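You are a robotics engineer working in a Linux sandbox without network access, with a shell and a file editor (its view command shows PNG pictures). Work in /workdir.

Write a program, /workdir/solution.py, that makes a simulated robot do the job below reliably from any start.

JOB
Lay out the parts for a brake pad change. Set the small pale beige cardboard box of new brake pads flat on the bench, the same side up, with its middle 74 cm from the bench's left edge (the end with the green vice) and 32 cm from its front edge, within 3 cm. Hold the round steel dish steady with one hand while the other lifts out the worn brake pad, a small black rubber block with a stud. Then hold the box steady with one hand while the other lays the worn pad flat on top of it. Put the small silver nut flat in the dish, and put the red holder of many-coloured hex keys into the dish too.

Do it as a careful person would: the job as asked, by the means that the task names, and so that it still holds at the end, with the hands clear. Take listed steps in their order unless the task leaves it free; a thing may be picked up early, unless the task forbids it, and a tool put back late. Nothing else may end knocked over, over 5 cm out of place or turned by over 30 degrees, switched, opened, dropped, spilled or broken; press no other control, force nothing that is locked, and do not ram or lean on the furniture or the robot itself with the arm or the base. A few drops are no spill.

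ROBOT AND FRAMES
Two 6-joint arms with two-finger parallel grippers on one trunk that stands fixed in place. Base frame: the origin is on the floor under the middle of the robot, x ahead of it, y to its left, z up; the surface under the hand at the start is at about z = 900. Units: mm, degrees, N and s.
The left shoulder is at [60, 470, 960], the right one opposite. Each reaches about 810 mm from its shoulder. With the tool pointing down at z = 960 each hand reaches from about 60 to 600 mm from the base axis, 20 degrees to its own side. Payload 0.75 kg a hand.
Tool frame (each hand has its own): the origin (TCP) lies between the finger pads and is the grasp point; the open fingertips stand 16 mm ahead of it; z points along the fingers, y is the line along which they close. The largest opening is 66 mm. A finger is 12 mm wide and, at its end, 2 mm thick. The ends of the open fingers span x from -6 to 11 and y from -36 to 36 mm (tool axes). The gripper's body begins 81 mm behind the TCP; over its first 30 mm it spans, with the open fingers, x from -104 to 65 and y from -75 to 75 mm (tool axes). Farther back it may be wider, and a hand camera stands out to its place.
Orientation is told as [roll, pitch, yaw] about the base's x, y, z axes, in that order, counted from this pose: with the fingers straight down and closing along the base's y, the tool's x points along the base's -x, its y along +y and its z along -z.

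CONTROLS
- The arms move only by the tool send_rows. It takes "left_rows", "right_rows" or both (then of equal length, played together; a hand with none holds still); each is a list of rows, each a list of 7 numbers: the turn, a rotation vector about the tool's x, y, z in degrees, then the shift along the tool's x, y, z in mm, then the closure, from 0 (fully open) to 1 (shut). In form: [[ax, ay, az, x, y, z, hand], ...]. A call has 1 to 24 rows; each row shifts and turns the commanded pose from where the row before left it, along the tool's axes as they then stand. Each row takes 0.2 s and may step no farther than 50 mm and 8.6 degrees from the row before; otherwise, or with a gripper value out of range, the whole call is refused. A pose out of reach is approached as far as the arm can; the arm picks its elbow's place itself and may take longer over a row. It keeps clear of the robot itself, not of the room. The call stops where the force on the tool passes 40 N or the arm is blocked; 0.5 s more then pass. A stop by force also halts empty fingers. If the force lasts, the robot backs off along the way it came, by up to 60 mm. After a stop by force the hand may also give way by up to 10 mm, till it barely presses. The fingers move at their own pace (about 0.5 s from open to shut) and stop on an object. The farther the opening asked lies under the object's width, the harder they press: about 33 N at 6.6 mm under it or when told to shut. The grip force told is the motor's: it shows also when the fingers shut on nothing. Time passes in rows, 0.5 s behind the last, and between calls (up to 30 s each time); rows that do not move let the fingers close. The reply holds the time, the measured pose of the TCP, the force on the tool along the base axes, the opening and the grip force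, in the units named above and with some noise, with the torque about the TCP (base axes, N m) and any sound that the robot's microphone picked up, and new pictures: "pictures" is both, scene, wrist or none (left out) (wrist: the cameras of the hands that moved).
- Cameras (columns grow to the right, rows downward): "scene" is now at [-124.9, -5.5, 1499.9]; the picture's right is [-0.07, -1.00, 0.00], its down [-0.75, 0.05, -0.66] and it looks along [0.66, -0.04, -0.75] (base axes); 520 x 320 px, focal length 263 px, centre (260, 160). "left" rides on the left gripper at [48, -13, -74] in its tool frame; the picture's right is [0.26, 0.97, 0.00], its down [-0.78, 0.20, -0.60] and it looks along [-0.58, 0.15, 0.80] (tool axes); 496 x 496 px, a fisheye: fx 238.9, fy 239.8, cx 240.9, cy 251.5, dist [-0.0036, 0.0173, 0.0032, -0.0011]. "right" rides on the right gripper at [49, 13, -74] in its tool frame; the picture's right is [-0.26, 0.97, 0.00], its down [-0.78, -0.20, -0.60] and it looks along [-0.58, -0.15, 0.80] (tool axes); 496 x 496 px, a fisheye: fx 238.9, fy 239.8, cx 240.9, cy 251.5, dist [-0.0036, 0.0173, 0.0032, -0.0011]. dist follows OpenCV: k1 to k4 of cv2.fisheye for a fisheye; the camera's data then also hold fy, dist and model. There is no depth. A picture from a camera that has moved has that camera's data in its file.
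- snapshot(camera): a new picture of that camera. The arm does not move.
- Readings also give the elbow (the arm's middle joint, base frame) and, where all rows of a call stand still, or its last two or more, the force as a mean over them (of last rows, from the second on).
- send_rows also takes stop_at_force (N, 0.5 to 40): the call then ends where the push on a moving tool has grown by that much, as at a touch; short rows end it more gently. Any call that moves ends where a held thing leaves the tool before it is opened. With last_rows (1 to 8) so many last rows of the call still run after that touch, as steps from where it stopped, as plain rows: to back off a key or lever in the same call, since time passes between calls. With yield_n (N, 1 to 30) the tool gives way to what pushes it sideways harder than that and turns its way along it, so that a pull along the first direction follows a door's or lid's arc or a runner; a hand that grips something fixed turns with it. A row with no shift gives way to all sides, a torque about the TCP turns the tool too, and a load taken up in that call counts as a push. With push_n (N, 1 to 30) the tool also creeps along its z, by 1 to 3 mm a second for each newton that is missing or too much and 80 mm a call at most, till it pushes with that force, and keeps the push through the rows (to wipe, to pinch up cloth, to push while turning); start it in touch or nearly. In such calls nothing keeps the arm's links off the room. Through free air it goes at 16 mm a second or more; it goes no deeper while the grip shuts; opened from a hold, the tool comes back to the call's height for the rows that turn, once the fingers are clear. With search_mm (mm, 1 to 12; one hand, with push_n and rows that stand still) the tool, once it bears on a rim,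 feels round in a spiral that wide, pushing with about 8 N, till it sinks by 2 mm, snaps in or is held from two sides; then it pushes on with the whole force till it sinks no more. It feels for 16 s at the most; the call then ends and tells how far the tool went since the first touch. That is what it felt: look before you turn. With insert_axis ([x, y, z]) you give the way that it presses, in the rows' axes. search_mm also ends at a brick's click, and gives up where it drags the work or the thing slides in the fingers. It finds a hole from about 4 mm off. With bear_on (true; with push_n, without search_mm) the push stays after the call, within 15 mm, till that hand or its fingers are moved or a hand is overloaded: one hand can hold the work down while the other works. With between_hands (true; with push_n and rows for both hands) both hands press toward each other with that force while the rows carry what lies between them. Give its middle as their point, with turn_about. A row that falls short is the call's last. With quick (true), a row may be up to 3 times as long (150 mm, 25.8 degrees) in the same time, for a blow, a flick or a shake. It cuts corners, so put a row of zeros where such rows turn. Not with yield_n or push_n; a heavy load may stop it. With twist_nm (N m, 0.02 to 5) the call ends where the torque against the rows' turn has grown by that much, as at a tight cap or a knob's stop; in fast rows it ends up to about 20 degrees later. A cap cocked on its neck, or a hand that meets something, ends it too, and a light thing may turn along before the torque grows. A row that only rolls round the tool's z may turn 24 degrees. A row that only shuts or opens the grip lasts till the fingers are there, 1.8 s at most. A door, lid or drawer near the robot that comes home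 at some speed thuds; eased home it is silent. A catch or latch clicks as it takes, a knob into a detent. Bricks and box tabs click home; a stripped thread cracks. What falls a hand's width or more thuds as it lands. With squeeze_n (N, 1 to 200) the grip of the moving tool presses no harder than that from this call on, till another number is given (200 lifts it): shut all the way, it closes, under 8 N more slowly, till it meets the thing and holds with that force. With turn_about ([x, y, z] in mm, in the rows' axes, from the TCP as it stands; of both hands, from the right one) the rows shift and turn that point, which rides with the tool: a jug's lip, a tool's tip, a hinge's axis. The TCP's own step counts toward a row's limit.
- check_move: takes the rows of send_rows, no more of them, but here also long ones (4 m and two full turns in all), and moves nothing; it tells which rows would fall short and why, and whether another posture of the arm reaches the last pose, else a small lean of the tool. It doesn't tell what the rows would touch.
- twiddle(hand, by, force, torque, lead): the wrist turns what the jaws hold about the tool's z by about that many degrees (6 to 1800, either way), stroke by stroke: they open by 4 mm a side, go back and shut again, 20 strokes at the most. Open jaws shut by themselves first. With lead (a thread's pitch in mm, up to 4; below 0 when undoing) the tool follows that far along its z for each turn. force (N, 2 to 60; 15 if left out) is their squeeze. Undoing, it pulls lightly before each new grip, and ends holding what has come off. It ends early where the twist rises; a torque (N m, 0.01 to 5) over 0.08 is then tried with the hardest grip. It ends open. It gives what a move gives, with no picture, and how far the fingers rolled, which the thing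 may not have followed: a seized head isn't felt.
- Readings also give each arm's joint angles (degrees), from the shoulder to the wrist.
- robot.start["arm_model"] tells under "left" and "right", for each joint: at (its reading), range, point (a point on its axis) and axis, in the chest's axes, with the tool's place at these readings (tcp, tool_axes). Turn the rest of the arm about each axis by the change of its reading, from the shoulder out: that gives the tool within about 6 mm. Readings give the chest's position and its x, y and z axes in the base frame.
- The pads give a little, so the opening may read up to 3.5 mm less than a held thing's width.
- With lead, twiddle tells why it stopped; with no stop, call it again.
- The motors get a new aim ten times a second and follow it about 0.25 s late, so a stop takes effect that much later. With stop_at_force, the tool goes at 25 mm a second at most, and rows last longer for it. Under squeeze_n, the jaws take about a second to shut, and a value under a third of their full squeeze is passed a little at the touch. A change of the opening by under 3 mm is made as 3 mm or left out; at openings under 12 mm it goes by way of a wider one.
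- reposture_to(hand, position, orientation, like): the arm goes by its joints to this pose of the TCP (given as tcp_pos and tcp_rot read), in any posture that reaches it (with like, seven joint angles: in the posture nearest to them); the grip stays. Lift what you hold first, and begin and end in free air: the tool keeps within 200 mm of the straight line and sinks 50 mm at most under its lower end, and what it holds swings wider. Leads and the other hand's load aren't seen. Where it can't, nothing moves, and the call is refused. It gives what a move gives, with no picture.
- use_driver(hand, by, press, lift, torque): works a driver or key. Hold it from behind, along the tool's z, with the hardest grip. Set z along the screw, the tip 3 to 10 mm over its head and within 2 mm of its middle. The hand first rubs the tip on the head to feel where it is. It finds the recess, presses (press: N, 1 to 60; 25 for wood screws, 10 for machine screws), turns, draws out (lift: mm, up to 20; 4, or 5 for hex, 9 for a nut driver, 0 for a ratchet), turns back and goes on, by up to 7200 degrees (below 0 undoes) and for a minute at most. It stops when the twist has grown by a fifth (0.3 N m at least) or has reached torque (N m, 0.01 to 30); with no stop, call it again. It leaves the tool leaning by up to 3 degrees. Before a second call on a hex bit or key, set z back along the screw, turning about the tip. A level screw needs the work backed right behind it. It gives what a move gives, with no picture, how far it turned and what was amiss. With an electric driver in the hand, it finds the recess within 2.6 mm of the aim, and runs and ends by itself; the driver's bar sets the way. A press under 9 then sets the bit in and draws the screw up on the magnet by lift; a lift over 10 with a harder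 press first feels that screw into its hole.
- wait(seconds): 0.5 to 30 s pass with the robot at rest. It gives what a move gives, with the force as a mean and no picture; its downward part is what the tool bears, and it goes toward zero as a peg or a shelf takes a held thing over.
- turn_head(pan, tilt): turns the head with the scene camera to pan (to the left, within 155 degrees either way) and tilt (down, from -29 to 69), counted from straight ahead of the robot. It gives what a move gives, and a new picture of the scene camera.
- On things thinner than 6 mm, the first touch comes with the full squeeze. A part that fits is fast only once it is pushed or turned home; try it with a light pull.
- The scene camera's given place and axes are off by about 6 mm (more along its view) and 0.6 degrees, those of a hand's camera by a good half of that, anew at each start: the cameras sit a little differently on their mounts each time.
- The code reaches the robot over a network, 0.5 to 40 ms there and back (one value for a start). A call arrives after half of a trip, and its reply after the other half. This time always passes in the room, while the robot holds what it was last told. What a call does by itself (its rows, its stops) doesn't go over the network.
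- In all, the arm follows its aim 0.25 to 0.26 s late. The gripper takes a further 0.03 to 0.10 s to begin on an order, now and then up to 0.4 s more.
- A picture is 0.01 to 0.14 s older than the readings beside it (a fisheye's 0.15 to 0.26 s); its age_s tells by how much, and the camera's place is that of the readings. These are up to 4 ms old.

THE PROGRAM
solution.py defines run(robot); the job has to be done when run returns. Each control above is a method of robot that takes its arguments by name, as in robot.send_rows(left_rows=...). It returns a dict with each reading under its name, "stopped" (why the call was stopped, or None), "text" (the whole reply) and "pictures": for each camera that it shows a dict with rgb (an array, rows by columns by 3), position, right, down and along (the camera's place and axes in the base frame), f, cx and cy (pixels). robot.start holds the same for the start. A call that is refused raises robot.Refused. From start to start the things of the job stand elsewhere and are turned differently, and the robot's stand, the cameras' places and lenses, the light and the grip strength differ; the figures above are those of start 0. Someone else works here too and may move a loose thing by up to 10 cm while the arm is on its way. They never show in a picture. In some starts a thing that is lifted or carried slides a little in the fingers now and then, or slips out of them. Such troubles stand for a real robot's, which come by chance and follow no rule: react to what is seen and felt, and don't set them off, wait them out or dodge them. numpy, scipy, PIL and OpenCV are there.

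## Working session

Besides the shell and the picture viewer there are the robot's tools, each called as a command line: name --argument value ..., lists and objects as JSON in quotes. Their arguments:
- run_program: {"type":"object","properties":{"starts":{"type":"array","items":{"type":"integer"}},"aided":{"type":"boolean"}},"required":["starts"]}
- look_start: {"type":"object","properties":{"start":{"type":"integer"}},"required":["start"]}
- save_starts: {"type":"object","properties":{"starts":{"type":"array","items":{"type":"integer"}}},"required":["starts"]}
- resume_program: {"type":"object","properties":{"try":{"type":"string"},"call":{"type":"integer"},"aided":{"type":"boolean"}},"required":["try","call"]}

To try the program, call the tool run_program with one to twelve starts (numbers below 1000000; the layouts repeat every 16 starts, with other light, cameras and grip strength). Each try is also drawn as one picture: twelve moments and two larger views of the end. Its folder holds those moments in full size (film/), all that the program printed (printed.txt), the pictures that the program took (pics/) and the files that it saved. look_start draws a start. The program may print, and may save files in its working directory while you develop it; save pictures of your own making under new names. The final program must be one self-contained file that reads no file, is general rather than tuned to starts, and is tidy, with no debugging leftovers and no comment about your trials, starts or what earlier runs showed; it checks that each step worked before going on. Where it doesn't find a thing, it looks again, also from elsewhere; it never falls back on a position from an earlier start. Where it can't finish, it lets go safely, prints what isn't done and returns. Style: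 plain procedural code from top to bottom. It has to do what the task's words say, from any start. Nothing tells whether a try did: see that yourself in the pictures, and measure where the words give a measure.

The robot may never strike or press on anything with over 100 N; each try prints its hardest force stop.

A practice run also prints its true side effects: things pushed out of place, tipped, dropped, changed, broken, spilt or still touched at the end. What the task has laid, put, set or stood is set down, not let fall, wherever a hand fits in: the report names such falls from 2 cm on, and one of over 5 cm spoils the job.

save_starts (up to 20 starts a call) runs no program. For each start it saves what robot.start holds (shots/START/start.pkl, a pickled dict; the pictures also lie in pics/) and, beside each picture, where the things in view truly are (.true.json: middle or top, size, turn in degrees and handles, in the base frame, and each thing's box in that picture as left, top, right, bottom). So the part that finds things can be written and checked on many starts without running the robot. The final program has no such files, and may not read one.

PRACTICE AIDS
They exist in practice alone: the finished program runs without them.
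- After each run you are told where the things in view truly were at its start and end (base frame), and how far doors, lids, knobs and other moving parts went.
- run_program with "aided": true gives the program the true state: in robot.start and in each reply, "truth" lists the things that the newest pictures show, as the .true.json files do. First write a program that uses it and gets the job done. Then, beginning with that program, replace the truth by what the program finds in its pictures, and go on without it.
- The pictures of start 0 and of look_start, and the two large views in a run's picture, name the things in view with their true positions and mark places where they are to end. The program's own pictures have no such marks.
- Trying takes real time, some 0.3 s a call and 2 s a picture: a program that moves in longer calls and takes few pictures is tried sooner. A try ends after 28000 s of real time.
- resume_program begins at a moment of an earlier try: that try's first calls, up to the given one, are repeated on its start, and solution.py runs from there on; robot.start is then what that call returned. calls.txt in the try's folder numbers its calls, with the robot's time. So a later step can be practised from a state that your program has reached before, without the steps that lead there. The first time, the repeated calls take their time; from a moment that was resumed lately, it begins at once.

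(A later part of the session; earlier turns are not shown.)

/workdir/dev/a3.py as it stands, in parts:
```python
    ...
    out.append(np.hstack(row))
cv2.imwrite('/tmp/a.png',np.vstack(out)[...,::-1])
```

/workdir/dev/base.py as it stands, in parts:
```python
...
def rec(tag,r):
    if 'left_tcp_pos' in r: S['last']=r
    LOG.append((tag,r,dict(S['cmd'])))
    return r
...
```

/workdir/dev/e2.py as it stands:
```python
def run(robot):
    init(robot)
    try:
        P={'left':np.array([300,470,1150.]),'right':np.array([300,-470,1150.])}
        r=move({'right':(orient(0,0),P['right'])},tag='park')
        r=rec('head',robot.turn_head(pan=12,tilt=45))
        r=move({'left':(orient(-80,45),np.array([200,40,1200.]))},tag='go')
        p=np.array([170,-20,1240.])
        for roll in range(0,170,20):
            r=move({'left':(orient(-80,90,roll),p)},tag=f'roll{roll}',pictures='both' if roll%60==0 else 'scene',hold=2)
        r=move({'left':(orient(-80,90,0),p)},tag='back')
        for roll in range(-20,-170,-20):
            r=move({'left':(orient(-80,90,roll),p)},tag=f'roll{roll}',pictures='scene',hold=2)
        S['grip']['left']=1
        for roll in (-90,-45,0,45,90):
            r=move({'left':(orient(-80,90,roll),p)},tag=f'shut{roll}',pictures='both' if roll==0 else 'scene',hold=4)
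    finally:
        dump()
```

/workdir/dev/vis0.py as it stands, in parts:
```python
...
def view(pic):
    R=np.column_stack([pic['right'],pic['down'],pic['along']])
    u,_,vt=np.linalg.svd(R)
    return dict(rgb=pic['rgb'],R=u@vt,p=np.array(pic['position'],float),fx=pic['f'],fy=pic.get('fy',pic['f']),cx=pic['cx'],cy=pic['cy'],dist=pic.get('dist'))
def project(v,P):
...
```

run_program --starts '[0]'

```text
start 0: the program ran to its end; ended at 50 s after 26 calls; force stops 0; side effects: none; picture: runs/005_start0/film.png
truly, at the start (base frame, mm): brake pad box middle [390.0, 223.0, 916.0], turned -90.0 degrees; service bench top top [680.0, -100.0, 900.0], turned -90.0 degrees; steel parts dish middle [420.0, -20.0, 921.0], turned -90.0 degrees; worn brake block middle [430.0, -20.0, 919.0], turned -90.0 degrees; nut middle [504.0, 166.0, 904.0], turned 13.0 degrees; hex key set middle [502.0, -220.0, 914.0], turned 77.0 degrees; sponge middle [350.0, -500.0, 916.0]
truly, at the end (base frame, mm): brake pad box middle [390.0, 223.0, 916.0], turned -90.0 degrees; service bench top top [680.0, -100.0, 900.0], turned -90.0 degrees; steel parts dish middle [420.0, -20.0, 921.0], turned -90.0 degrees; worn brake block middle [430.0, -20.0, 919.0], turned -90.0 degrees; hex key set middle [502.0, -220.0, 914.0], turned 77.0 degrees; sponge middle [350.0, -500.0, 916.0]; bolt middle [350.0, -600.0, 909.0], turned -90.0 degrees; axle nut spanner middle [573.0, -514.0, 903.0], turned -28.0 degrees; inflator chuck middle [577.0, -386.0, 911.0], turned 90.0 degrees; gauge zero key middle [675.0, -427.0, 1087.0], slid to -0.0 (shut 0.0, open 2.0); chain guard plate middle [570.0, -741.0, 906.0], turned -90.0 degrees
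truly, parts that move: gauge zero key slides from 0 (shut) to 2 (open) mm: -0 at the start, -0 to -0 on the way, -0 at the end
 roterr [ 5.5 10.8  1.9] F [-2.4, 3.8, -6.8] w 66.0 q [76.2, -11.7, 0.0, 103.7, 24.8, 5.9, -175.5] stop None
back left t 24.4 cmd [ 170.  -20. 1240.] err [-1.8  6.7 -7.6] roterr [ 5.3 10.   1.3] F [-2.9, 0.8, -3.8] w 66.0 q [76.2, -11.7, 0.0, 103.4, 28.2, 6.2, -19.6] stop None
roll-20 left t 25.9 cmd [ 170.  -20. 1240.] err [-0.8  6.7 -7.7] roterr [ 5.3 10.5  1.8] F [-0.3, -2.1, -1.9] w 66.0 q [76.2, -11.7, 0.0, 103.3, 24.9, 6.1, 4.1] stop None
roll-40 left t 27.5 cmd [ 170.  -20. 1240.] err [-0.7  6.8 -7.5] roterr [ 5.3 10.4  1.8] F [2.8, -4.1, 0.9] w 66.0 q [76.2, -11.7, 0.0, 103.3, 24.4, 6.1, 24.6] stop None
roll-60 left t 29.0 cmd [ 170.  -20. 1240.] err [-1.5  6.7 -7.1] roterr [ 5.2 10.5  1.5] F [-1.0, -1.3, -1.1] w 66.0 q [76.2, -11.7, 0.0, 103.3, 27.3, 6.2, 41.9] stop None
roll-80 left t 30.6 cmd [ 170.  -20. 1240.] err [-1.   6.9 -7.2] roterr [ 5.2 10.7  1.8] F [0.2, 0.1, -1.1] w 66.0 q [76.3, -11.7, 0.0, 103.3, 24.4, 6.1, 65.0] stop None
roll-100 left t 32.1 cmd [ 170.  -20. 1240.] err [-1.6  6.7 -6.3] roterr [ 5.1 10.6  1.6] F [1.2, -2.2, 0.5] w 66.0 q [76.3, -11.7, 0.0, 103.3, 26.3, 6.0, 82.8] stop None
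roll-120 left t 33.6 cmd [ 170.  -20. 1240.] err [-1.2  6.8 -6.2] roterr [ 5.1 10.6  1.7] F [-0.1, 0.3, -3.0] w 66.0 q [76.2, -11.8, 0.0, 103.3, 26.1, 6.0, 103.2] stop None
roll-140 left t 35.2 cmd [ 170.  -20. 1240.] err [-1.9  6.7 -6.5] roterr [ 5.2 10.7  1.4] F [-2.6, 1.2, -4.6] w 66.0 q [76.2, -11.8, 0.0, 103.3, 27.6, 6.2, 121.7] stop None
roll-160 left t 36.7 cmd [ 170.  -20. 1240.] err [-1.6  6.8 -6.3] roterr [ 5.2 10.4  1.6] F [0.6, -1.3, 0.2] w 66.0 q [76.2, -11.8, 0.0, 103.2, 26.3, 6.2, 142.7] stop None
shut-90 left t 39.8 cmd [ 170.  -20. 1240.] err [-1.8  6.7 -5.7] roterr [ 5.  10.7  1.7] F [-1.2, -1.8, 0.0] w 0.0 q [76.3, -11.8, 0.0, 103.2, 25.3, 6.1, 74.1] stop None
shut-45 left t 42.4 cmd [ 170.  -20. 1240.] err [-1.6  6.8 -5.8] roterr [ 5.  10.8  1.7] F [-1.7, 0.3, -4.0] w 0.0 q [76.3, -11.8, 0.0, 103.2, 24.4, 6.2, 30.1] stop None
shut0 left t 44.9 cmd [ 170.  -20. 1240.] err [-2.   6.8 -5.5] roterr [ 5.1 10.8  1.7] F [-0.2, -1.5, -0.3] w 0.0 q [76.4, -11.8, 0.0, 103.2, 23.4, 6.1, -14.0] stop None
shut45 left t 47.4 cmd [ 170.  -20. 1240.] err [-2.6  7.  -5. ] roterr [ 5.1 10.6  1.5] F [-0.3, -2.0, 0.2] w 0.0 q [76.4, -11.8, 0.0, 103.1, 24.5, 6.2, -60.3] stop None
shut90 left t 50.0 cmd [ 170.  -20. 1240.] err [-2.2  7.1 -5.3] roterr [ 5.1 10.6  1.7] F [1.6, -3.7, 2.9] w 0.0 q [76.4, -11.8, 0.0, 103.2, 23.0, 6.1, -103.7] stop None
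```

```bash
cd /workdir/dev; cat > a5.py <<'EOF'
from vis0 import *
L=pickle.load(open('../runs/005_start0/log.pkl','rb'))
DOWN=np.diag([-1.,1,-1])
out=[]
for tag,r,c in L:
    if tag[:4] not in('roll','shut'): continue
    v=view(r['pictures']['scene'])
    tcp=np.array(r['left_tcp_pos']); Rt=Rot.from_euler('xyz',r['left_tcp_rot'],degrees=True).as_matrix()@DOWN
    z=Rt[:,2]; d=tcp-80*z-v['p']; d-=z*(d@z); d/=np.linalg.norm(d); e=np.cross(z,d)
    a,b=np.meshgrid(np.arange(-240,40,0.75),np.arange(-140,140,0.75))
    P=tcp+a[...,None]*z+b[...,None]*e
    uv=project(v,P).astype(np.float32)
    o=cv2.remap((255*(v['rgb']/255.)**0.6).astype(np.uint8),uv[...,0],uv[...,1],cv2.INTER_CUBIC)
    for k in range(-200,40,40): cv2.line(o,(int((k+240)/.75),0),(int((k+240)/.75),8),(0,255,255))
    for k in range(-120,140,40): cv2.line(o,(0,int((k+140)/.75)),(8,int((k+140)/.75)),(0,255,255))
    cv2.circle(o,(320,187),2,(255,0,0),-1)
    cv2.putText(o,f'{tag} down={np.round(Rt.T@e,2)[:2]}',(10,25),0,0.45,(0,255,255))
    out.append(o)
out=out[:9]+out[9:15]+out[17:]
cv2.imwrite('/tmp/a.png',np.vstack([np.hstack(out[i:i+5]) for i in range(0,20,5)])[...,::-1])
EOF
python3 a5.py
```

```text
(no output)
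```

View /tmp/a.png

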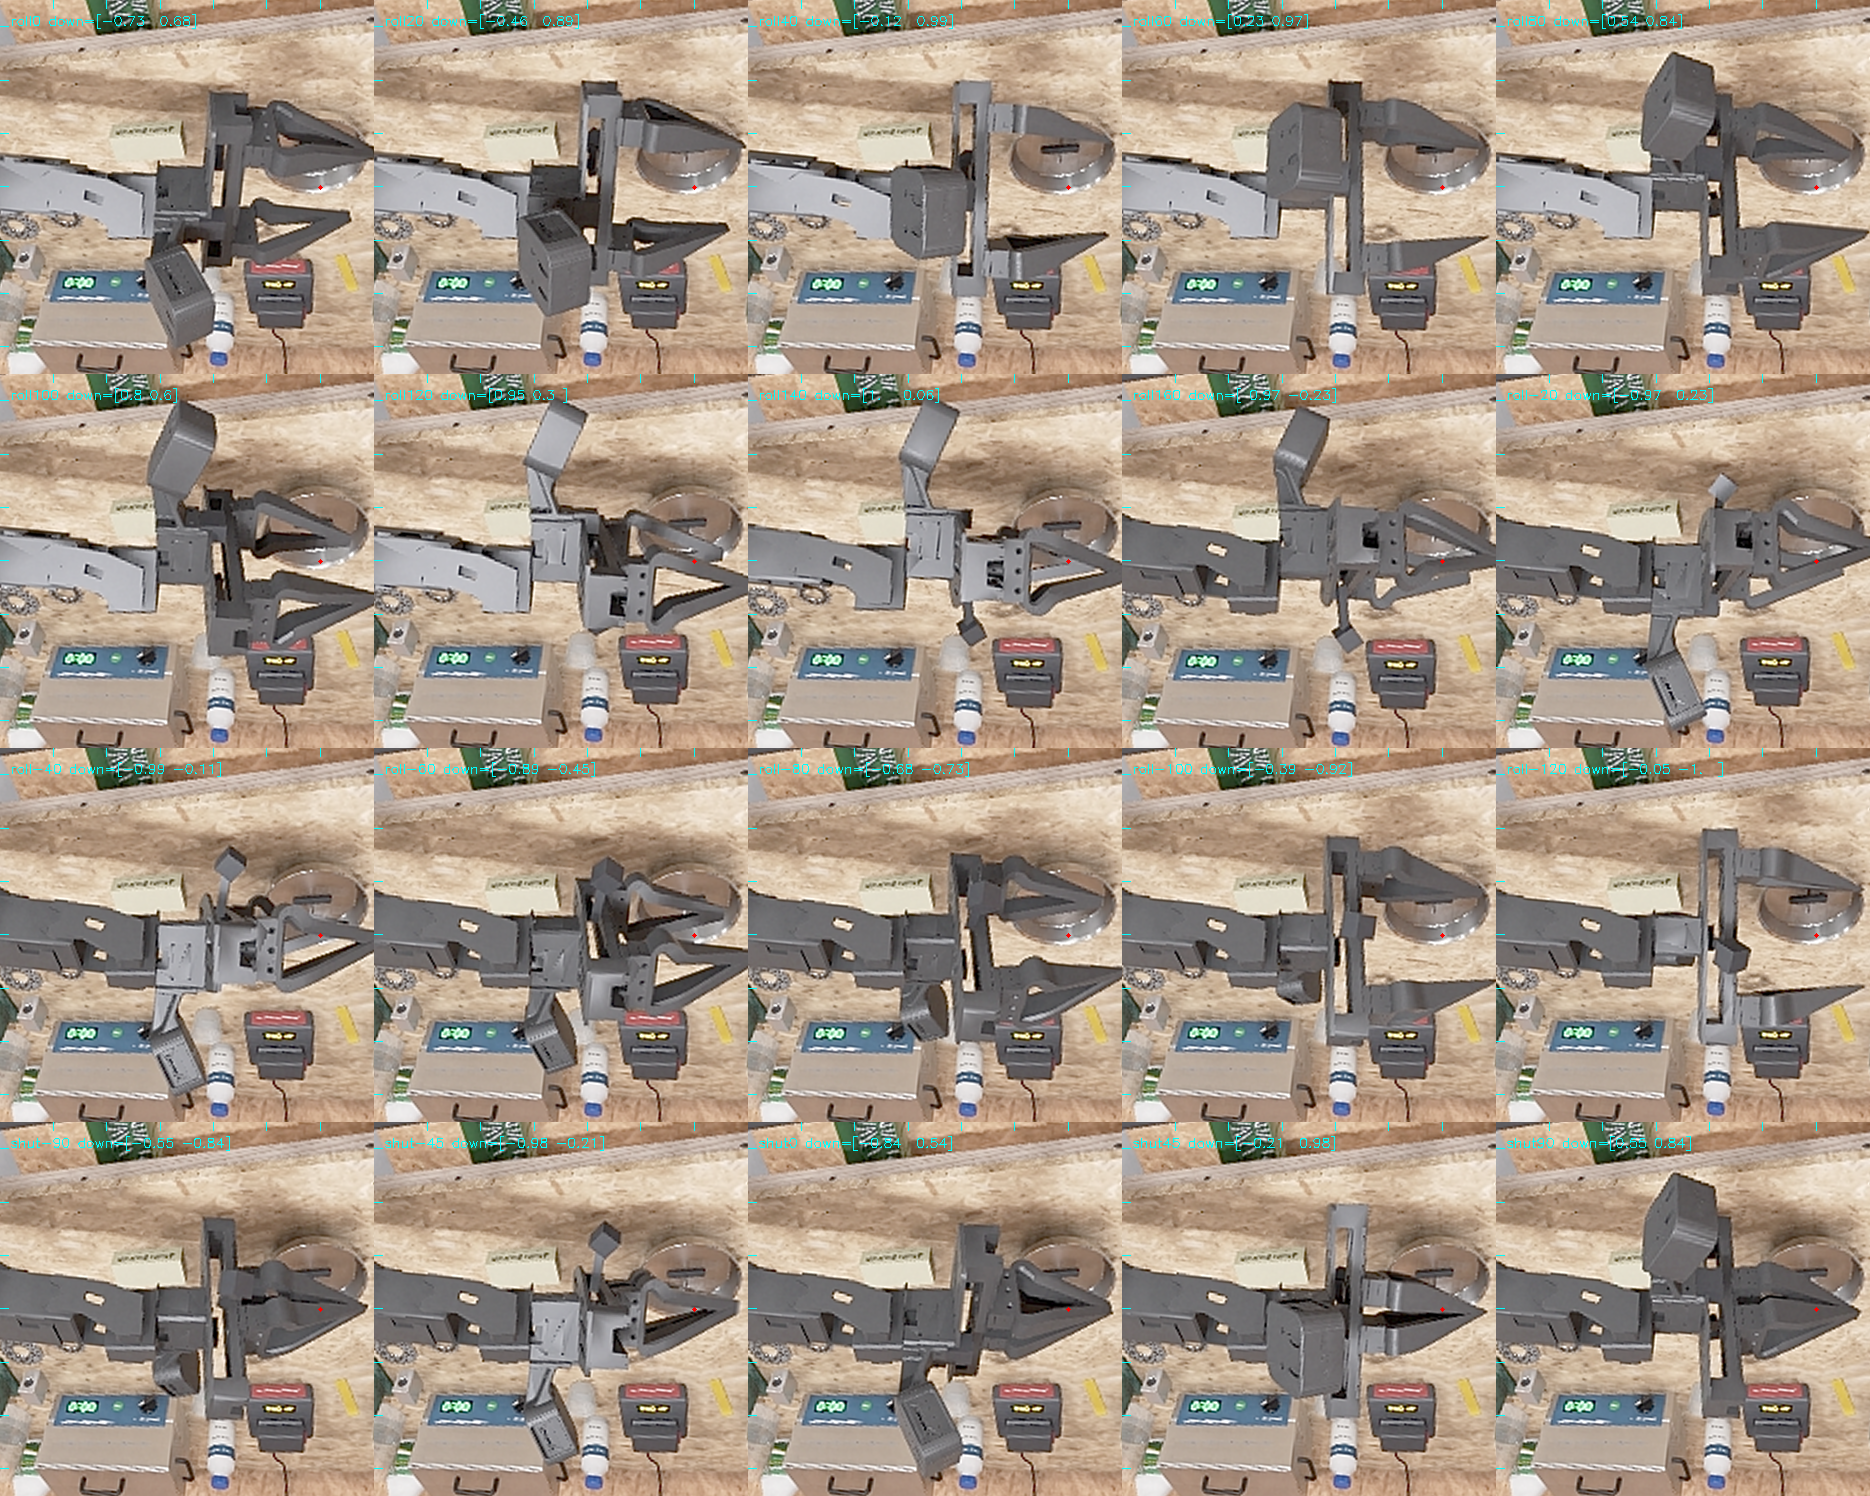

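```bash
cd /workdir/dev; cat > a6.py <<'EOF'
from vis0 import *
from scipy.optimize import minimize
L=pickle.load(open('../runs/005_start0/log.pkl','rb'))
DOWN=np.diag([-1.,1,-1])
V=[]
for tag,r,c in L:
    if tag[:4]!='roll': continue
    v=view(r['pictures']['scene'])
    f=v['rgb'].astype(np.float32)
    sat=(f.max(2)-f.min(2))
    m=np.clip((sat-12)/30,0,1)
    m=np.maximum(m,np.clip((f.mean(2)-150)/40,0,1))
    V.append((v,m.astype(np.float32),np.array(r['left_tcp_pos']),Rot.from_euler('xyz',r['left_tcp_rot'],degrees=True).as_matrix()@DOWN))
def carve(G,x):
    s=np.zeros(G.shape[:-1],np.float32)
    dR=Rot.from_rotvec(np.radians(x[3:6])).as_matrix()
    for v,m,p,R in V:
        uv=project(v,G@(dR@R).T+p+x[:3]).astype(np.float32).reshape(G.shape[0],-1,2)
        s+=cv2.remap(m,uv[...,0],uv[...,1],cv2.INTER_LINEAR).reshape(s.shape)
    return s
def grid(st): return np.stack(np.meshgrid(np.arange(-120,90,st),np.arange(-90,90,st),np.arange(-220,40,st),indexing='ij'),-1)
G=grid(4.)[:,:,20:]
best=minimize(lambda x:-np.exp(-2*carve(G,np.r_[x,0])).sum(),np.array([0,-8,5,0,0.]),method='Powell',options=dict(xtol=0.05,maxfev=250))
print(best.x,best.fun); x=np.r_[best.x,0]
G=grid(2.); H=carve(G,x)<0.8
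from scipy import ndimage
H=ndimage.binary_opening(H,np.ones((1,1,2)))
np.savez('hull.npz',P=G[H])
def show(a,lab):
    im=cv2.resize(np.clip(a*8+(a>0)*80,0,255).astype(np.uint8),None,fx=6,fy=6,interpolation=cv2.INTER_NEAREST); im=cv2.cvtColor(im,cv2.COLOR_GRAY2BGR)
    for k in range(-220,40,20): cv2.line(im,((k+220)*3,0),((k+220)*3,im.shape[0]),(0,90,0)); cv2.putText(im,str(k),((k+220)*3,10),0,0.35,(0,255,255))
    for k in range(-120,100,20): cv2.line(im,(0,(k-lab)*3),(im.shape[1],(k-lab)*3),(0,90,0)); cv2.putText(im,str(k),(0,(k-lab)*3),0,0.35,(0,255,255))
    return im
cv2.imwrite('/tmp/a.png',np.vstack([show(H.sum(1),-120),show(H.sum(0),-90)]))
EOF
time python3 a6.py
```

```text
[ 3.39991946 -7.14222328  0.82071371 -3.89702654 11.13155106] -4567.7295
real	0m46.741s
user	0m32.134s
sys	0m17.811s
```

View /tmp/a.png

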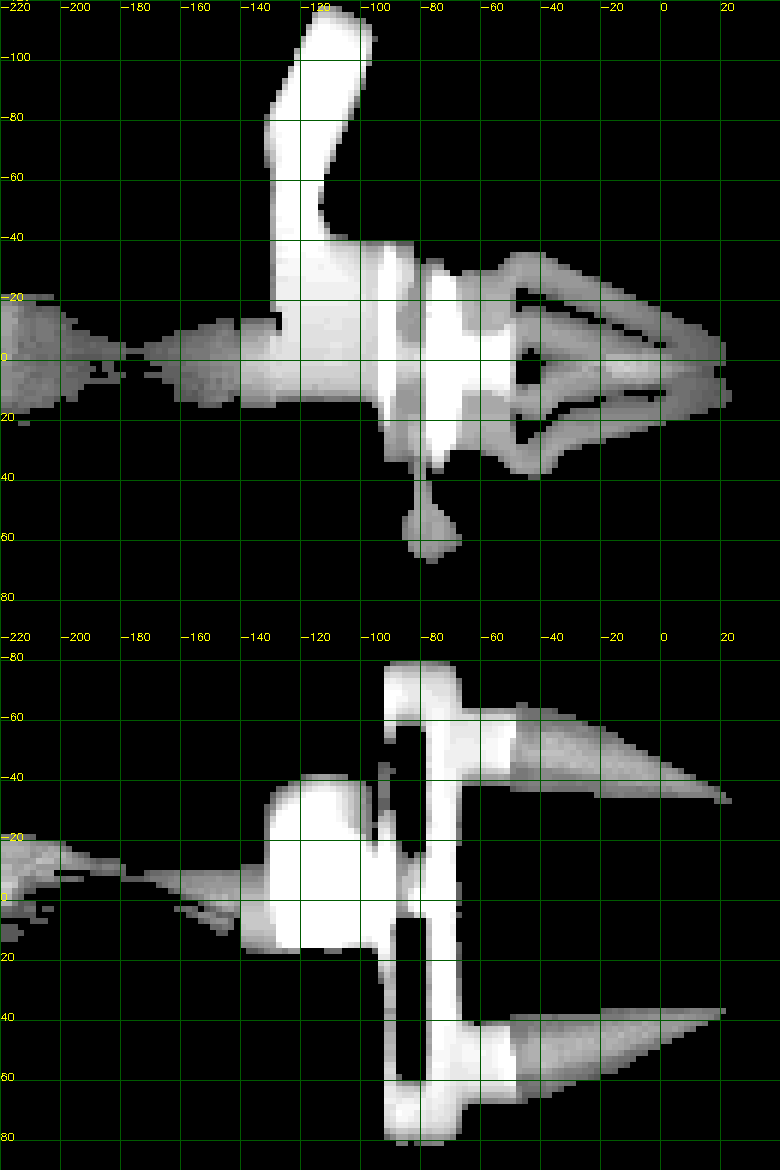

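```bash
cd /workdir/dev; head -8 ../runs/005_start0/printed.txt | cut -c1-250; python3 - <<'EOF'
import pickle
L=pickle.load(open('../runs/005_start0/log.pkl','rb'))
for t,r,c in L[3:6]: print(t,r['text'][:700]); print()
EOF
```

```text
park right t 2.4 cmd [ 300. -470. 1150.] err [ 1.9  0.1 -3.8] roterr [ 0.8  0.6 -0. ] F [3.4, 0.3, -2.9] w 66.0 q [-0.6, -19.5, 0.0, 93.4, 0.8, 106.8, -0.4] stop None
go left t 6.5 cmd [ 200.   40. 1200.] err [ 2.4 -3.3 -8.9] roterr [1.4 0.1 0.3] F [6.4, -15.2, 10.7] w 66.0 q [68.5, -5.8, 0.0, 82.0, 8.7, 61.1, -12.5] stop None
roll0 left t 8.3 cmd [ 170.  -20. 1240.] err [ 2.2  6.7 -6.3] roterr [ 6.1  0.4 -0.2] F [5.0, -6.5, 4.9] w 66.0 q [74.8, -11.6, 0.0, 103.6, 52.4, 6.8, -53.5] stop None
roll20 left t 9.8 cmd [ 170.  -20. 1240.] err [ 1.5  6.5 -6.3] roterr [ 6.   0.7 -0.3] F [4.2, -7.5, 4.7] w 66.0 q [74.8, -11.6, 0.0, 103.7, 54.3, 6.7, -75.1] stop None
roll40 left t 11.3 cmd [ 170.  -20. 1240.] err [ 1.3  6.5 -6.6] roterr [ 5.8  0.4 -0.4] F [5.2, -7.7, 3.8] w 66.0 q [74.8, -11.6, 0.0, 103.9, 57.4, 6.5, -98.4] stop None
roll60 left t 13.0 cmd [ 170.  -20. 1240.] err [ 2.3  7.2 -7.7] roterr [ 6.1  0.4 -0.1] F [1.6, -6.5, 2.0] w 66.0 q [74.8, -11.6, 0.0, 104.0, 53.8, 6.3, -114.9] stop None
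roll80 left t 14.6 cmd [ 170.  -20. 1240.] err [ 2.3  7.2 -7.6] roterr [ 6.   0.7 -0. ] F [1.3, -5.8, 1.4] w 66.0 q [74.8, -11.6, 0.0, 104.0, 54.1, 6.3, -134.9] stop None
roll100 left t 16.1 cmd [ 170.  -20. 1240.] err [ 2.   7.3 -8.1] roterr [ 6.2  0.5 -0.1] F [-0.4, -0.2, -0.3] w 66.0 q [74.9, -11.6, 0.0, 104.0, 53.4, 6.4, -154.4] stop None
go t: 6.5
left_tcp_pos: [202.4, 36.7, 1191.1]
left_tcp_rot: [0.2, -43.6, -79.8]
left_contact_force: [6.4, -15.2, 10.7]
left_ft_torque: [0.43, 0.03, -0.02]
left_width: 66.0
left_grip_force: 0.1
left_joint angles: [68.5, -5.8, 0.0, 82.0, 8.7, 61.1, -12.5]
left_elbow: [70.9, 443.1, 1264.1]
right_tcp_pos: [301.8, -471.4, 1146.6]
right_tcp_rot: [0.8, 0.6, -0.3]
right_contact_force: [3.6, 2.3, -1.8]
right_ft_torque: [-0.05, -0.26, -0.06]
right_width: 66.0
right_grip_force: 0.1
right_joint angles: [-1.0, -19.5, 0.0, 93.4, 0.9, 106.8, -0.6]
right_elbow: [16.0, -469.0, 1263.0]
left joints allow a turn about the tool's z of: [160.0, -180.0]
chest position: [0.1, -0.0, 959.9]
chest axes: [[1.0, 0.0, 0.0],

roll0 t: 8.3
left_tcp_pos: [172.2, -13.3, 1233.7]
left_tcp_rot: [6.4, -83.9, -86.6]
left_contact_force: [5.0, -6.5, 4.9]
left_ft_torque: [0.3, 0.07, -0.38]
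left_width: 66.0
left_grip_force: 0.1
left_joint angles: [74.8, -11.6, 0.0, 103.6, 52.4, 6.8, -53.5]
left_elbow: [60.2, 471.8, 1266.1]
left hand out of reach, approached as far as the arm can: row 6 (row 6: the arm can't take that pose from this posture; short by 11.0 mm and 6.0 degrees)
right_tcp_pos: [301.7, -471.4, 1146.8]
right_tcp_rot: [0.8, 0.6, -0.3]
right_contact_force: [3.1, 1.1, -1.0]
right_ft_torque: [-0.08, -0.23, -0.09]
right_width: 66.0
right_grip_force: 0.1
right_joint angles: [-1.0, -19.6, 0.0, 93.3, 0.9, 106.8, -0.6]
right_elbo

roll20 t: 9.8
left_tcp_pos: [171.5, -13.5, 1233.7]
left_tcp_rot: [73.2, -68.8, -154.6]
left_contact_force: [4.2, -7.5, 4.7]
left_mean force: [2.34, -6.76, 2.23]
left_ft_torque: [0.19, 0.02, -0.25]
left_width: 66.0
left_grip_force: 0.1
left_joint angles: [74.8, -11.6, 0.0, 103.7, 54.3, 6.7, -75.1]
left_elbow: [60.2, 471.8, 1266.1]
right_tcp_pos: [301.7, -471.3, 1146.8]
right_tcp_rot: [0.8, 0.5, -0.3]
right_contact_force: [3.2, 1.1, -0.3]
right_mean force: [2.96, 1.31, -0.78]
right_ft_torque: [-0.06, -0.22, -0.07]
right_width: 66.0
right_grip_force: 0.1
right_joint angles: [-1.1, -19.6, 0.0, 93.3, 0.9, 106.8, -0.6]
right_elbow: [16.0, -469.0, 1263.0]
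left joints allow a turn about the tool's z of: [1
```

```bash
cd /workdir/dev; cat > a7.py <<'EOF'
from vis0 import *
DOWN=np.diag([-1.,1,-1])
rows=[]
for h in ['left','right']:
    out=[]
    for s in [0,4,6,11]:
        st=pickle.load(open(f'../shots/{s}/start.pkl','rb'))
        v=view(st['pictures'][h]); tcp=np.array(st[h+'_tcp_pos']); R=Rot.from_euler('xyz',st[h+'_tcp_rot'],degrees=True).as_matrix()@DOWN
        if s<5: print(h,(R.T@(v['p']-tcp)).round(2),(R.T@v['R']).round(4).tolist(),v['fx'],v['cx'],v['cy'],v['dist'])
        im=(255*(v['rgb'][150:330,90:410]/255.)**0.5).astype(np.uint8)
        im=cv2.resize(im,None,fx=3,fy=3,interpolation=cv2.INTER_CUBIC)
        for P in [(-6,33,16),(11,33,16),(2.5,33,16),(-6,-33,16),(11,-33,16),(2.5,-33,16),(0,0,0)]:
            uv=project(v,tcp+R@np.array(P)); cv2.circle(im,(int((uv[0]-90+.5)*3),int((uv[1]-150+.5)*3)),3,(0,255,255),-1)
        out.append(im)
    rows.append(np.vstack(out[:3]))
cv2.imwrite('/tmp/a.png',np.hstack(rows)[...,::-1])
EOF
python3 a7.py
```

```text
left [ 48.79 -13.18 -74.14] [[0.2542, -0.7763, -0.5768], [0.9672, 0.2045, 0.1509], [0.0008, -0.5962, 0.8028]] 238.9 240.9 251.5 [-0.0036  0.0173  0.0032 -0.0011]
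left [ 47.89 -13.58 -74.05] [[0.2567, -0.7753, -0.5771], [0.9665, 0.2053, 0.1542], [-0.0011, -0.5973, 0.802]] 238.9 240.9 251.5 [-0.0036  0.0173  0.0032 -0.0011]
right [ 47.59  13.33 -73.7 ] [[-0.2568, -0.7753, -0.577], [0.9665, -0.2051, -0.1546], [0.0015, -0.5974, 0.8019]] 238.9 240.9 251.5 [-0.0036  0.0173  0.0032 -0.0011]
right [ 48.29  13.93 -73.7 ] [[-0.2544, -0.7762, -0.5769], [0.9671, -0.2042, -0.1518], [0.0, -0.5966, 0.8026]] 238.9 240.9 251.5 [-0.0036  0.0173  0.0032 -0.0011]
```

View /tmp/a.png

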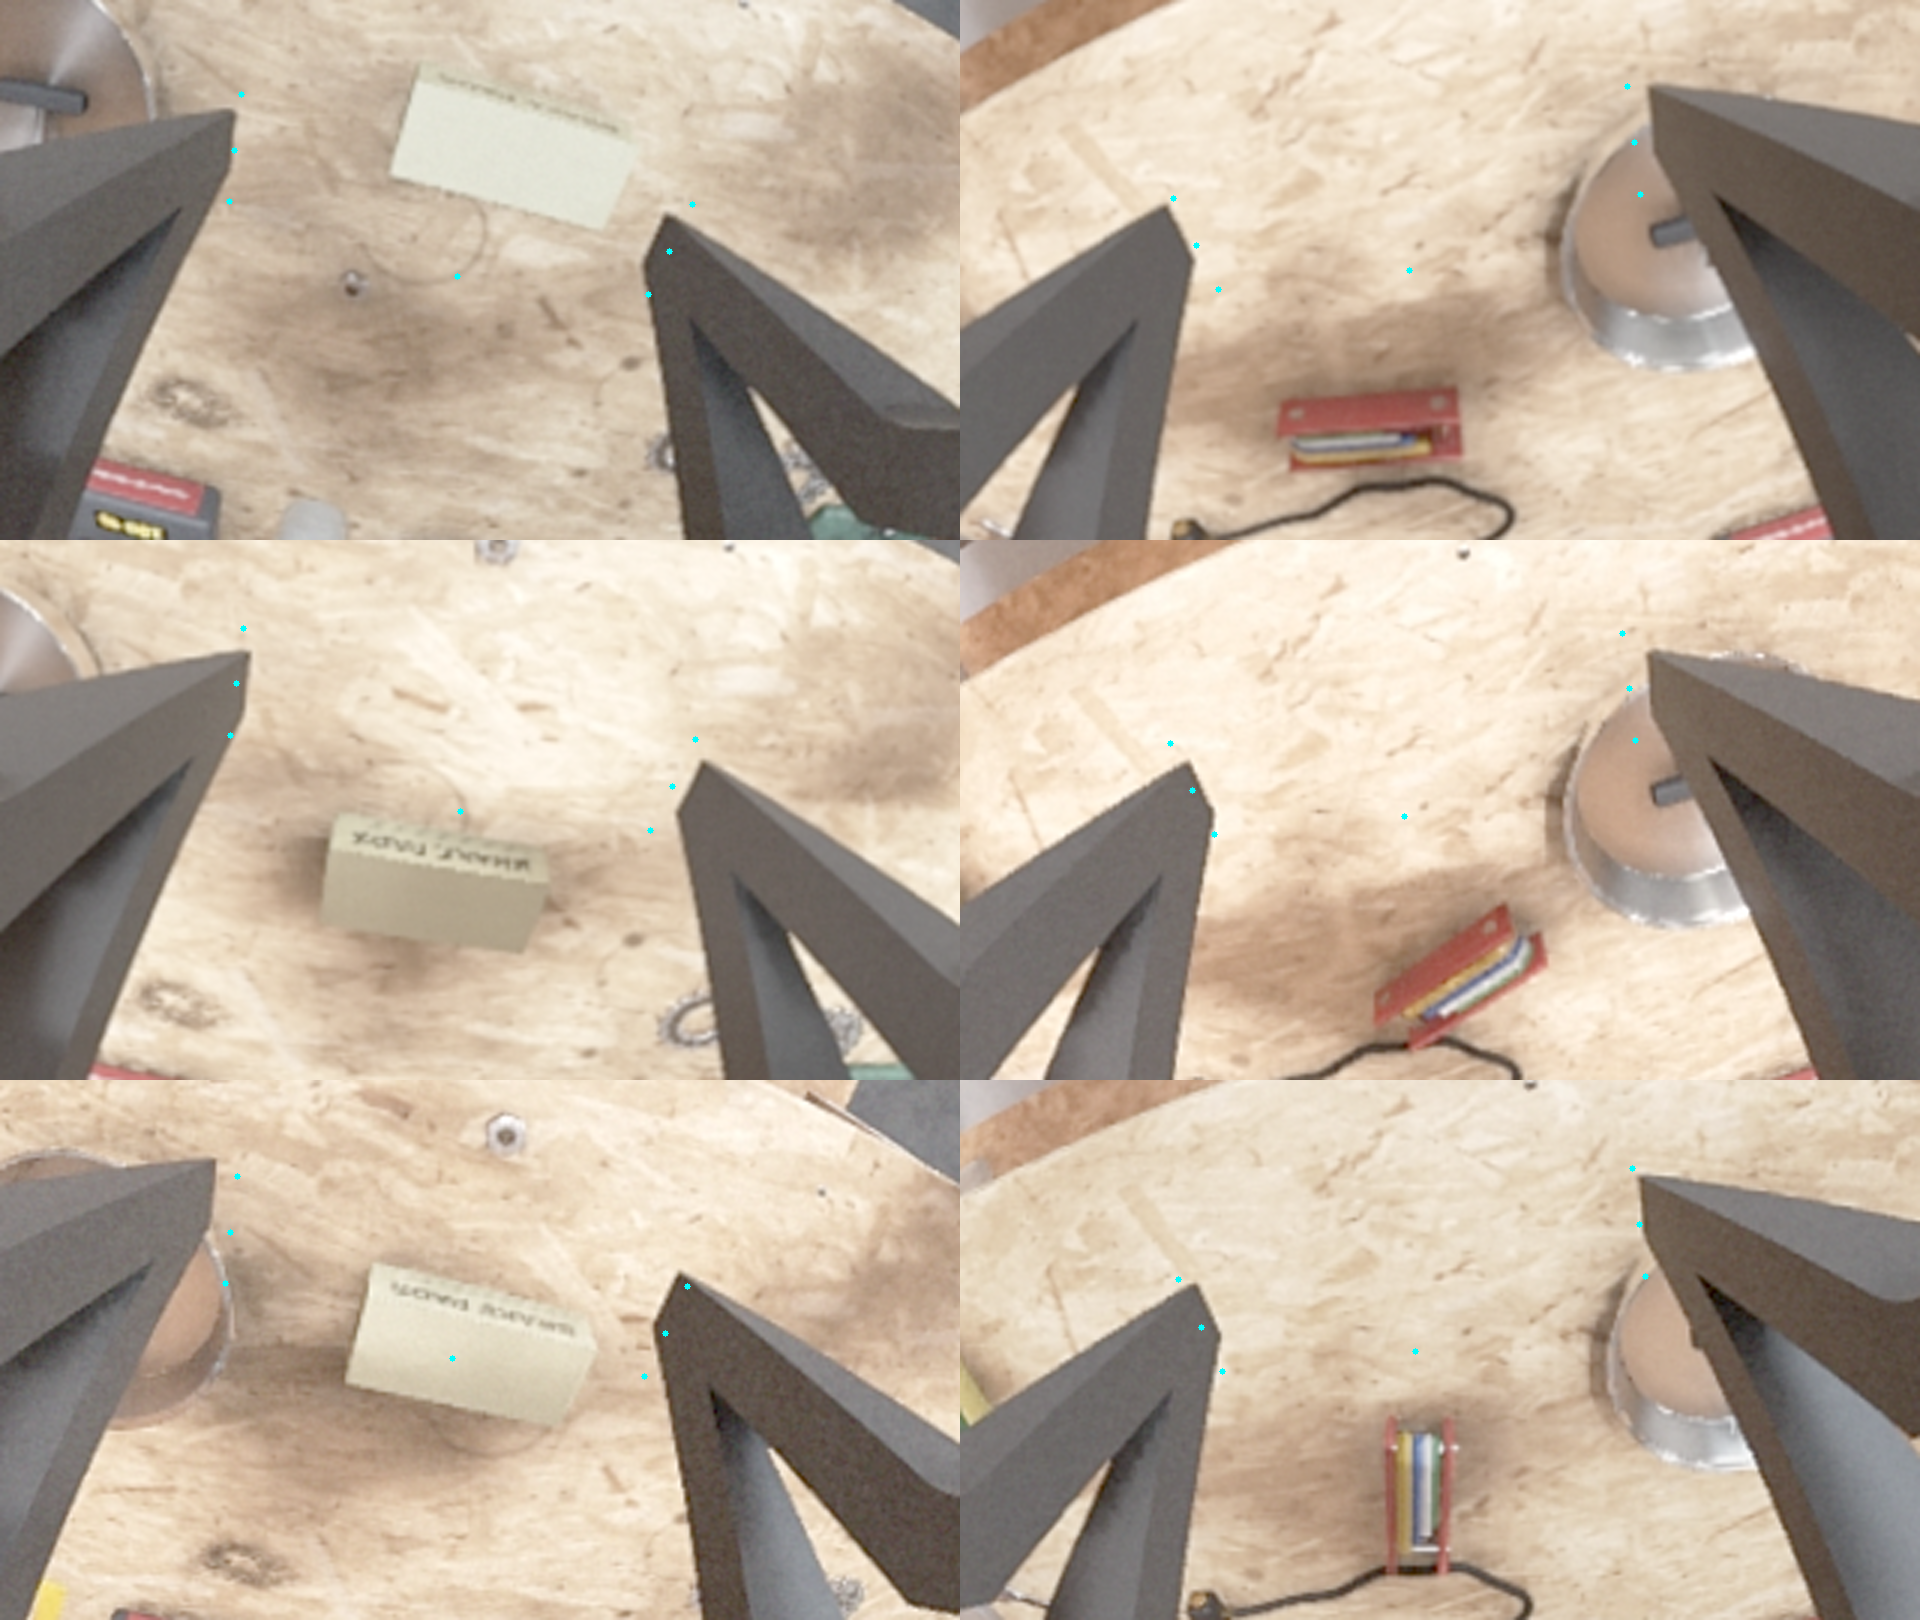

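save_starts --starts '[16,17,18,19,20,21,22,23,24,25,26,27,28,29,30,31,32,33,34,35]'

```text
shots/16: start.pkl, pics/000_scene.true.json, pics/000_right.true.json, pics/000_left.true.json
shots/17: start.pkl, pics/000_scene.true.json, pics/000_right.true.json, pics/000_left.true.json
shots/18: start.pkl, pics/000_scene.true.json, pics/000_right.true.json, pics/000_left.true.json
shots/19: start.pkl, pics/000_scene.true.json, pics/000_right.true.json, pics/000_left.true.json
shots/20: start.pkl, pics/000_scene.true.json, pics/000_right.true.json, pics/000_left.true.json
shots/21: start.pkl, pics/000_scene.true.json, pics/000_right.true.json, pics/000_left.true.json
shots/22: start.pkl, pics/000_scene.true.json, pics/000_right.true.json, pics/000_left.true.json
shots/23: start.pkl, pics/000_scene.true.json, pics/000_right.true.json, pics/000_left.true.json
shots/24: start.pkl, pics/000_scene.true.json, pics/000_right.true.json, pics/000_left.true.json
shots/25: start.pkl, pics/000_scene.true.json, pics/000_right.true.json, pics/000_left.true.json
shots/26: start.pkl, pics/000_scene.true.json, pics/000_right.true.json, pics/000_left.true.json
shots/27: start.pkl, pics/000_scene.true.json, pics/000_right.true.json, pics/000_left.true.json
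shots/28: start.pkl, pics/000_scene.true.json, pics/000_right.true.json, pics/000_left.true.json
shots/29: start.pkl, pics/000_scene.true.json, pics/000_right.true.json, pics/000_left.true.json
shots/30: start.pkl, pics/000_scene.true.json, pics/000_right.true.json, pics/000_left.true.json
shots/31: start.pkl, pics/000_scene.true.json, pics/000_right.true.json, pics/000_left.true.json
shots/32: start.pkl, pics/000_scene.true.json, pics/000_right.true.json, pics/000_left.true.json
shots/33: start.pkl, pics/000_scene.true.json, pics/000_right.true.json, pics/000_left.true.json
shots/34: start.pkl, pics/000_scene.true.json, pics/000_right.true.json, pics/000_left.true.json
shots/35: start.pkl, pics/000_scene.true.json, pics/000_right.true.json, pics/000_left.true.json
```

```bash
cd /workdir/dev; cat > a8.py <<'EOF'
from vis0 import *
from scipy.optimize import minimize
from scipy.ndimage import map_coordinates
DOWN=np.diag([-1.,1,-1])
def model(m):
    xa,xb,y0,a1,b1,a2,b2,yo=m
    P=[];Q=[]
    for s in(1,-1):
        for p,q,n in (((xa,s*(y0+yo),16),(xa+22*a1,s*(y0+yo+22*b1),-6),8),((xb,s*y0,16),(xa,s*y0,16),5),((xb+22*a2,s*(y0+22*b2),-6),(xb,s*y0,16),8)):
            p=np.array(p,float);q=np.array(q,float)
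            for k in np.linspace(0.15,0.85,n): P.append(p+k*(q-p)); Q.append(s*(q-p)/np.linalg.norm(q-p))
    return np.array(P),np.array(Q)
def edges(v,P,Q,t):
    a=project(v,P-t[...,None,:]); b=project(v,P+Q-t[...,None,:]); d=b-a; d/=np.linalg.norm(d,axis=-1,keepdims=True)
    return a,np.stack([d[...,1],-d[...,0]],-1)
def samp(g,uv): return map_coordinates(g,[uv[...,1],uv[...,0]],order=1)
D=[]
m=np.array([8,-1.5,33,0.35,0.42,-0.3,0.0,1.0])
for s in range(36):
    st=pickle.load(open(f'../shots/{s}/start.pkl','rb'))
    for h in ['left','right']:
        v=view(st['pictures'][h]); tcp=np.array(st[h+'_tcp_pos']); R=Rot.from_euler('xyz',st[h+'_tcp_rot'],degrees=True).as_matrix()@DOWN
        v['p']=R.T@(v['p']-tcp); v['R']=R.T@v['R']
        g=cv2.GaussianBlur(np.minimum(v['rgb'][...,0].astype(np.float32),170),(0,0),1.0)
        D.append([v,g,None,h])
def score(v,g,P,Q,t,w):
    a,n=edges(v,P,Q,t); return (samp(g,a+w*n)-samp(g,a-w*n)).mean(-1)
T=np.stack(np.meshgrid(*[np.arange(-9,9.1,1.5)]*3),-1).reshape(-1,3)
for it in range(3):
    P,Q=model(m)
    for d in D:
        v,g=d[:2]
        t=T[np.argmax(score(v,g,P,Q,T,3.5))] if d[2] is None else d[2]
        r=minimize(lambda t:-score(v,g,P,Q,t,1.5),t,method='Nelder-Mead',options=dict(initial_simplex=np.vstack([t,t+np.eye(3)]),xatol=0.02,fatol=0.05))
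        d[2]=r.x
    ts=np.array([d[2] for d in D]); print('t mean',ts[::2].mean(0).round(2),ts[1::2].mean(0).round(2),'sd',ts.std(0).round(2),'max',abs(ts).max(0).round(1))
    obs=[]
    for v,g,t,h in D:
        a,n=edges(v,P,Q,t); k=np.arange(-3,3.01,0.1)[:,None,None]
        pr=samp(g,a+(k+1)*n)-samp(g,a+(k-1)*n)
        w=np.maximum(pr-0.6*pr.max(0),0); off=(w*k[:,:,0]).sum(0)/(w.sum(0)+1e-9)
        obs.append(a+off[:,None]*n)
    def f(x):
        mm=x[:8].copy(); mm[2]=33
        P,Q=model(mm); r=[]
        for i,(v,g,t,h) in enumerate(D):
            a,n=edges(v,P,Q,x[8+3*i:11+3*i]); r.append(((a-obs[i])*n).sum(1))
        return np.concatenate(r+[x[8:]*0.05,(x[:8]-m)*0.1,[ (x[8:].reshape(-1,3)[:,0]).mean()*20]])
    x=least_squares(f,np.r_[m,ts.ravel()],loss='soft_l1',f_scale=0.3,max_nfev=8).x
    m=x[:8]; m[2]=33; print(m.round(3),np.median(abs(f(x)[:42*len(D)])))
    for i,d in enumerate(D): d[2]=x[8+3*i:11+3*i]
ts=np.array([d[2] for d in D]); print('t mean',ts[::2].mean(0).round(2),ts[1::2].mean(0).round(2),'sd',ts.std(0).round(2))
P,Q=model(m); out=[]
for v,g,t,h in D[:12]:
    im=cv2.resize((255*(v['rgb'][150:330,90:410]/255.)**0.5).astype(np.uint8),None,fx=2,fy=2,interpolation=cv2.INTER_CUBIC)
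    for uv in edges(v,P,Q,t)[0]: cv2.circle(im,(int((uv[0]-90+.5)*2),int((uv[1]-150+.5)*2)),1,(0,255,255),-1)
    out.append(im)
cv2.imwrite('/tmp/a.png',np.vstack([np.hstack(out[i:i+3]) for i in range(0,12,3)])[...,::-1])
EOF
time python3 a8.py
```

```text
t mean [-0.    1.06  0.55] [-0.98  0.13  0.73] sd [2.53 2.38 3.15] max [6.1 6.3 7.2]
[ 7.998 -1.499 33.     0.316  0.416 -0.285  0.036  1.   ] 0.590996311466621
t mean [0.27 1.07 0.25] [-0.81  0.04  0.56] sd [2.49 2.41 3.17] max [5.6 6.4 7.3]
[ 8.717 -1.522 33.     0.152  0.673 -0.304  0.078  1.147] 0.29662025689015536
t mean [ 0.45  1.   -0.23] [-0.69  0.08  0.21] sd [2.57 2.42 3.19] max [5.6 6.4 7.2]
[ 7.871 -1.067 33.     0.219  0.388 -0.363  0.097  4.614] 0.17878610276707155
t mean [ 0.51  0.96 -0.32] [-0.63  0.12  0.03] sd [2.58 2.42 3.18]
real	0m26.652s
user	0m26.392s
sys	0m2.700s
```

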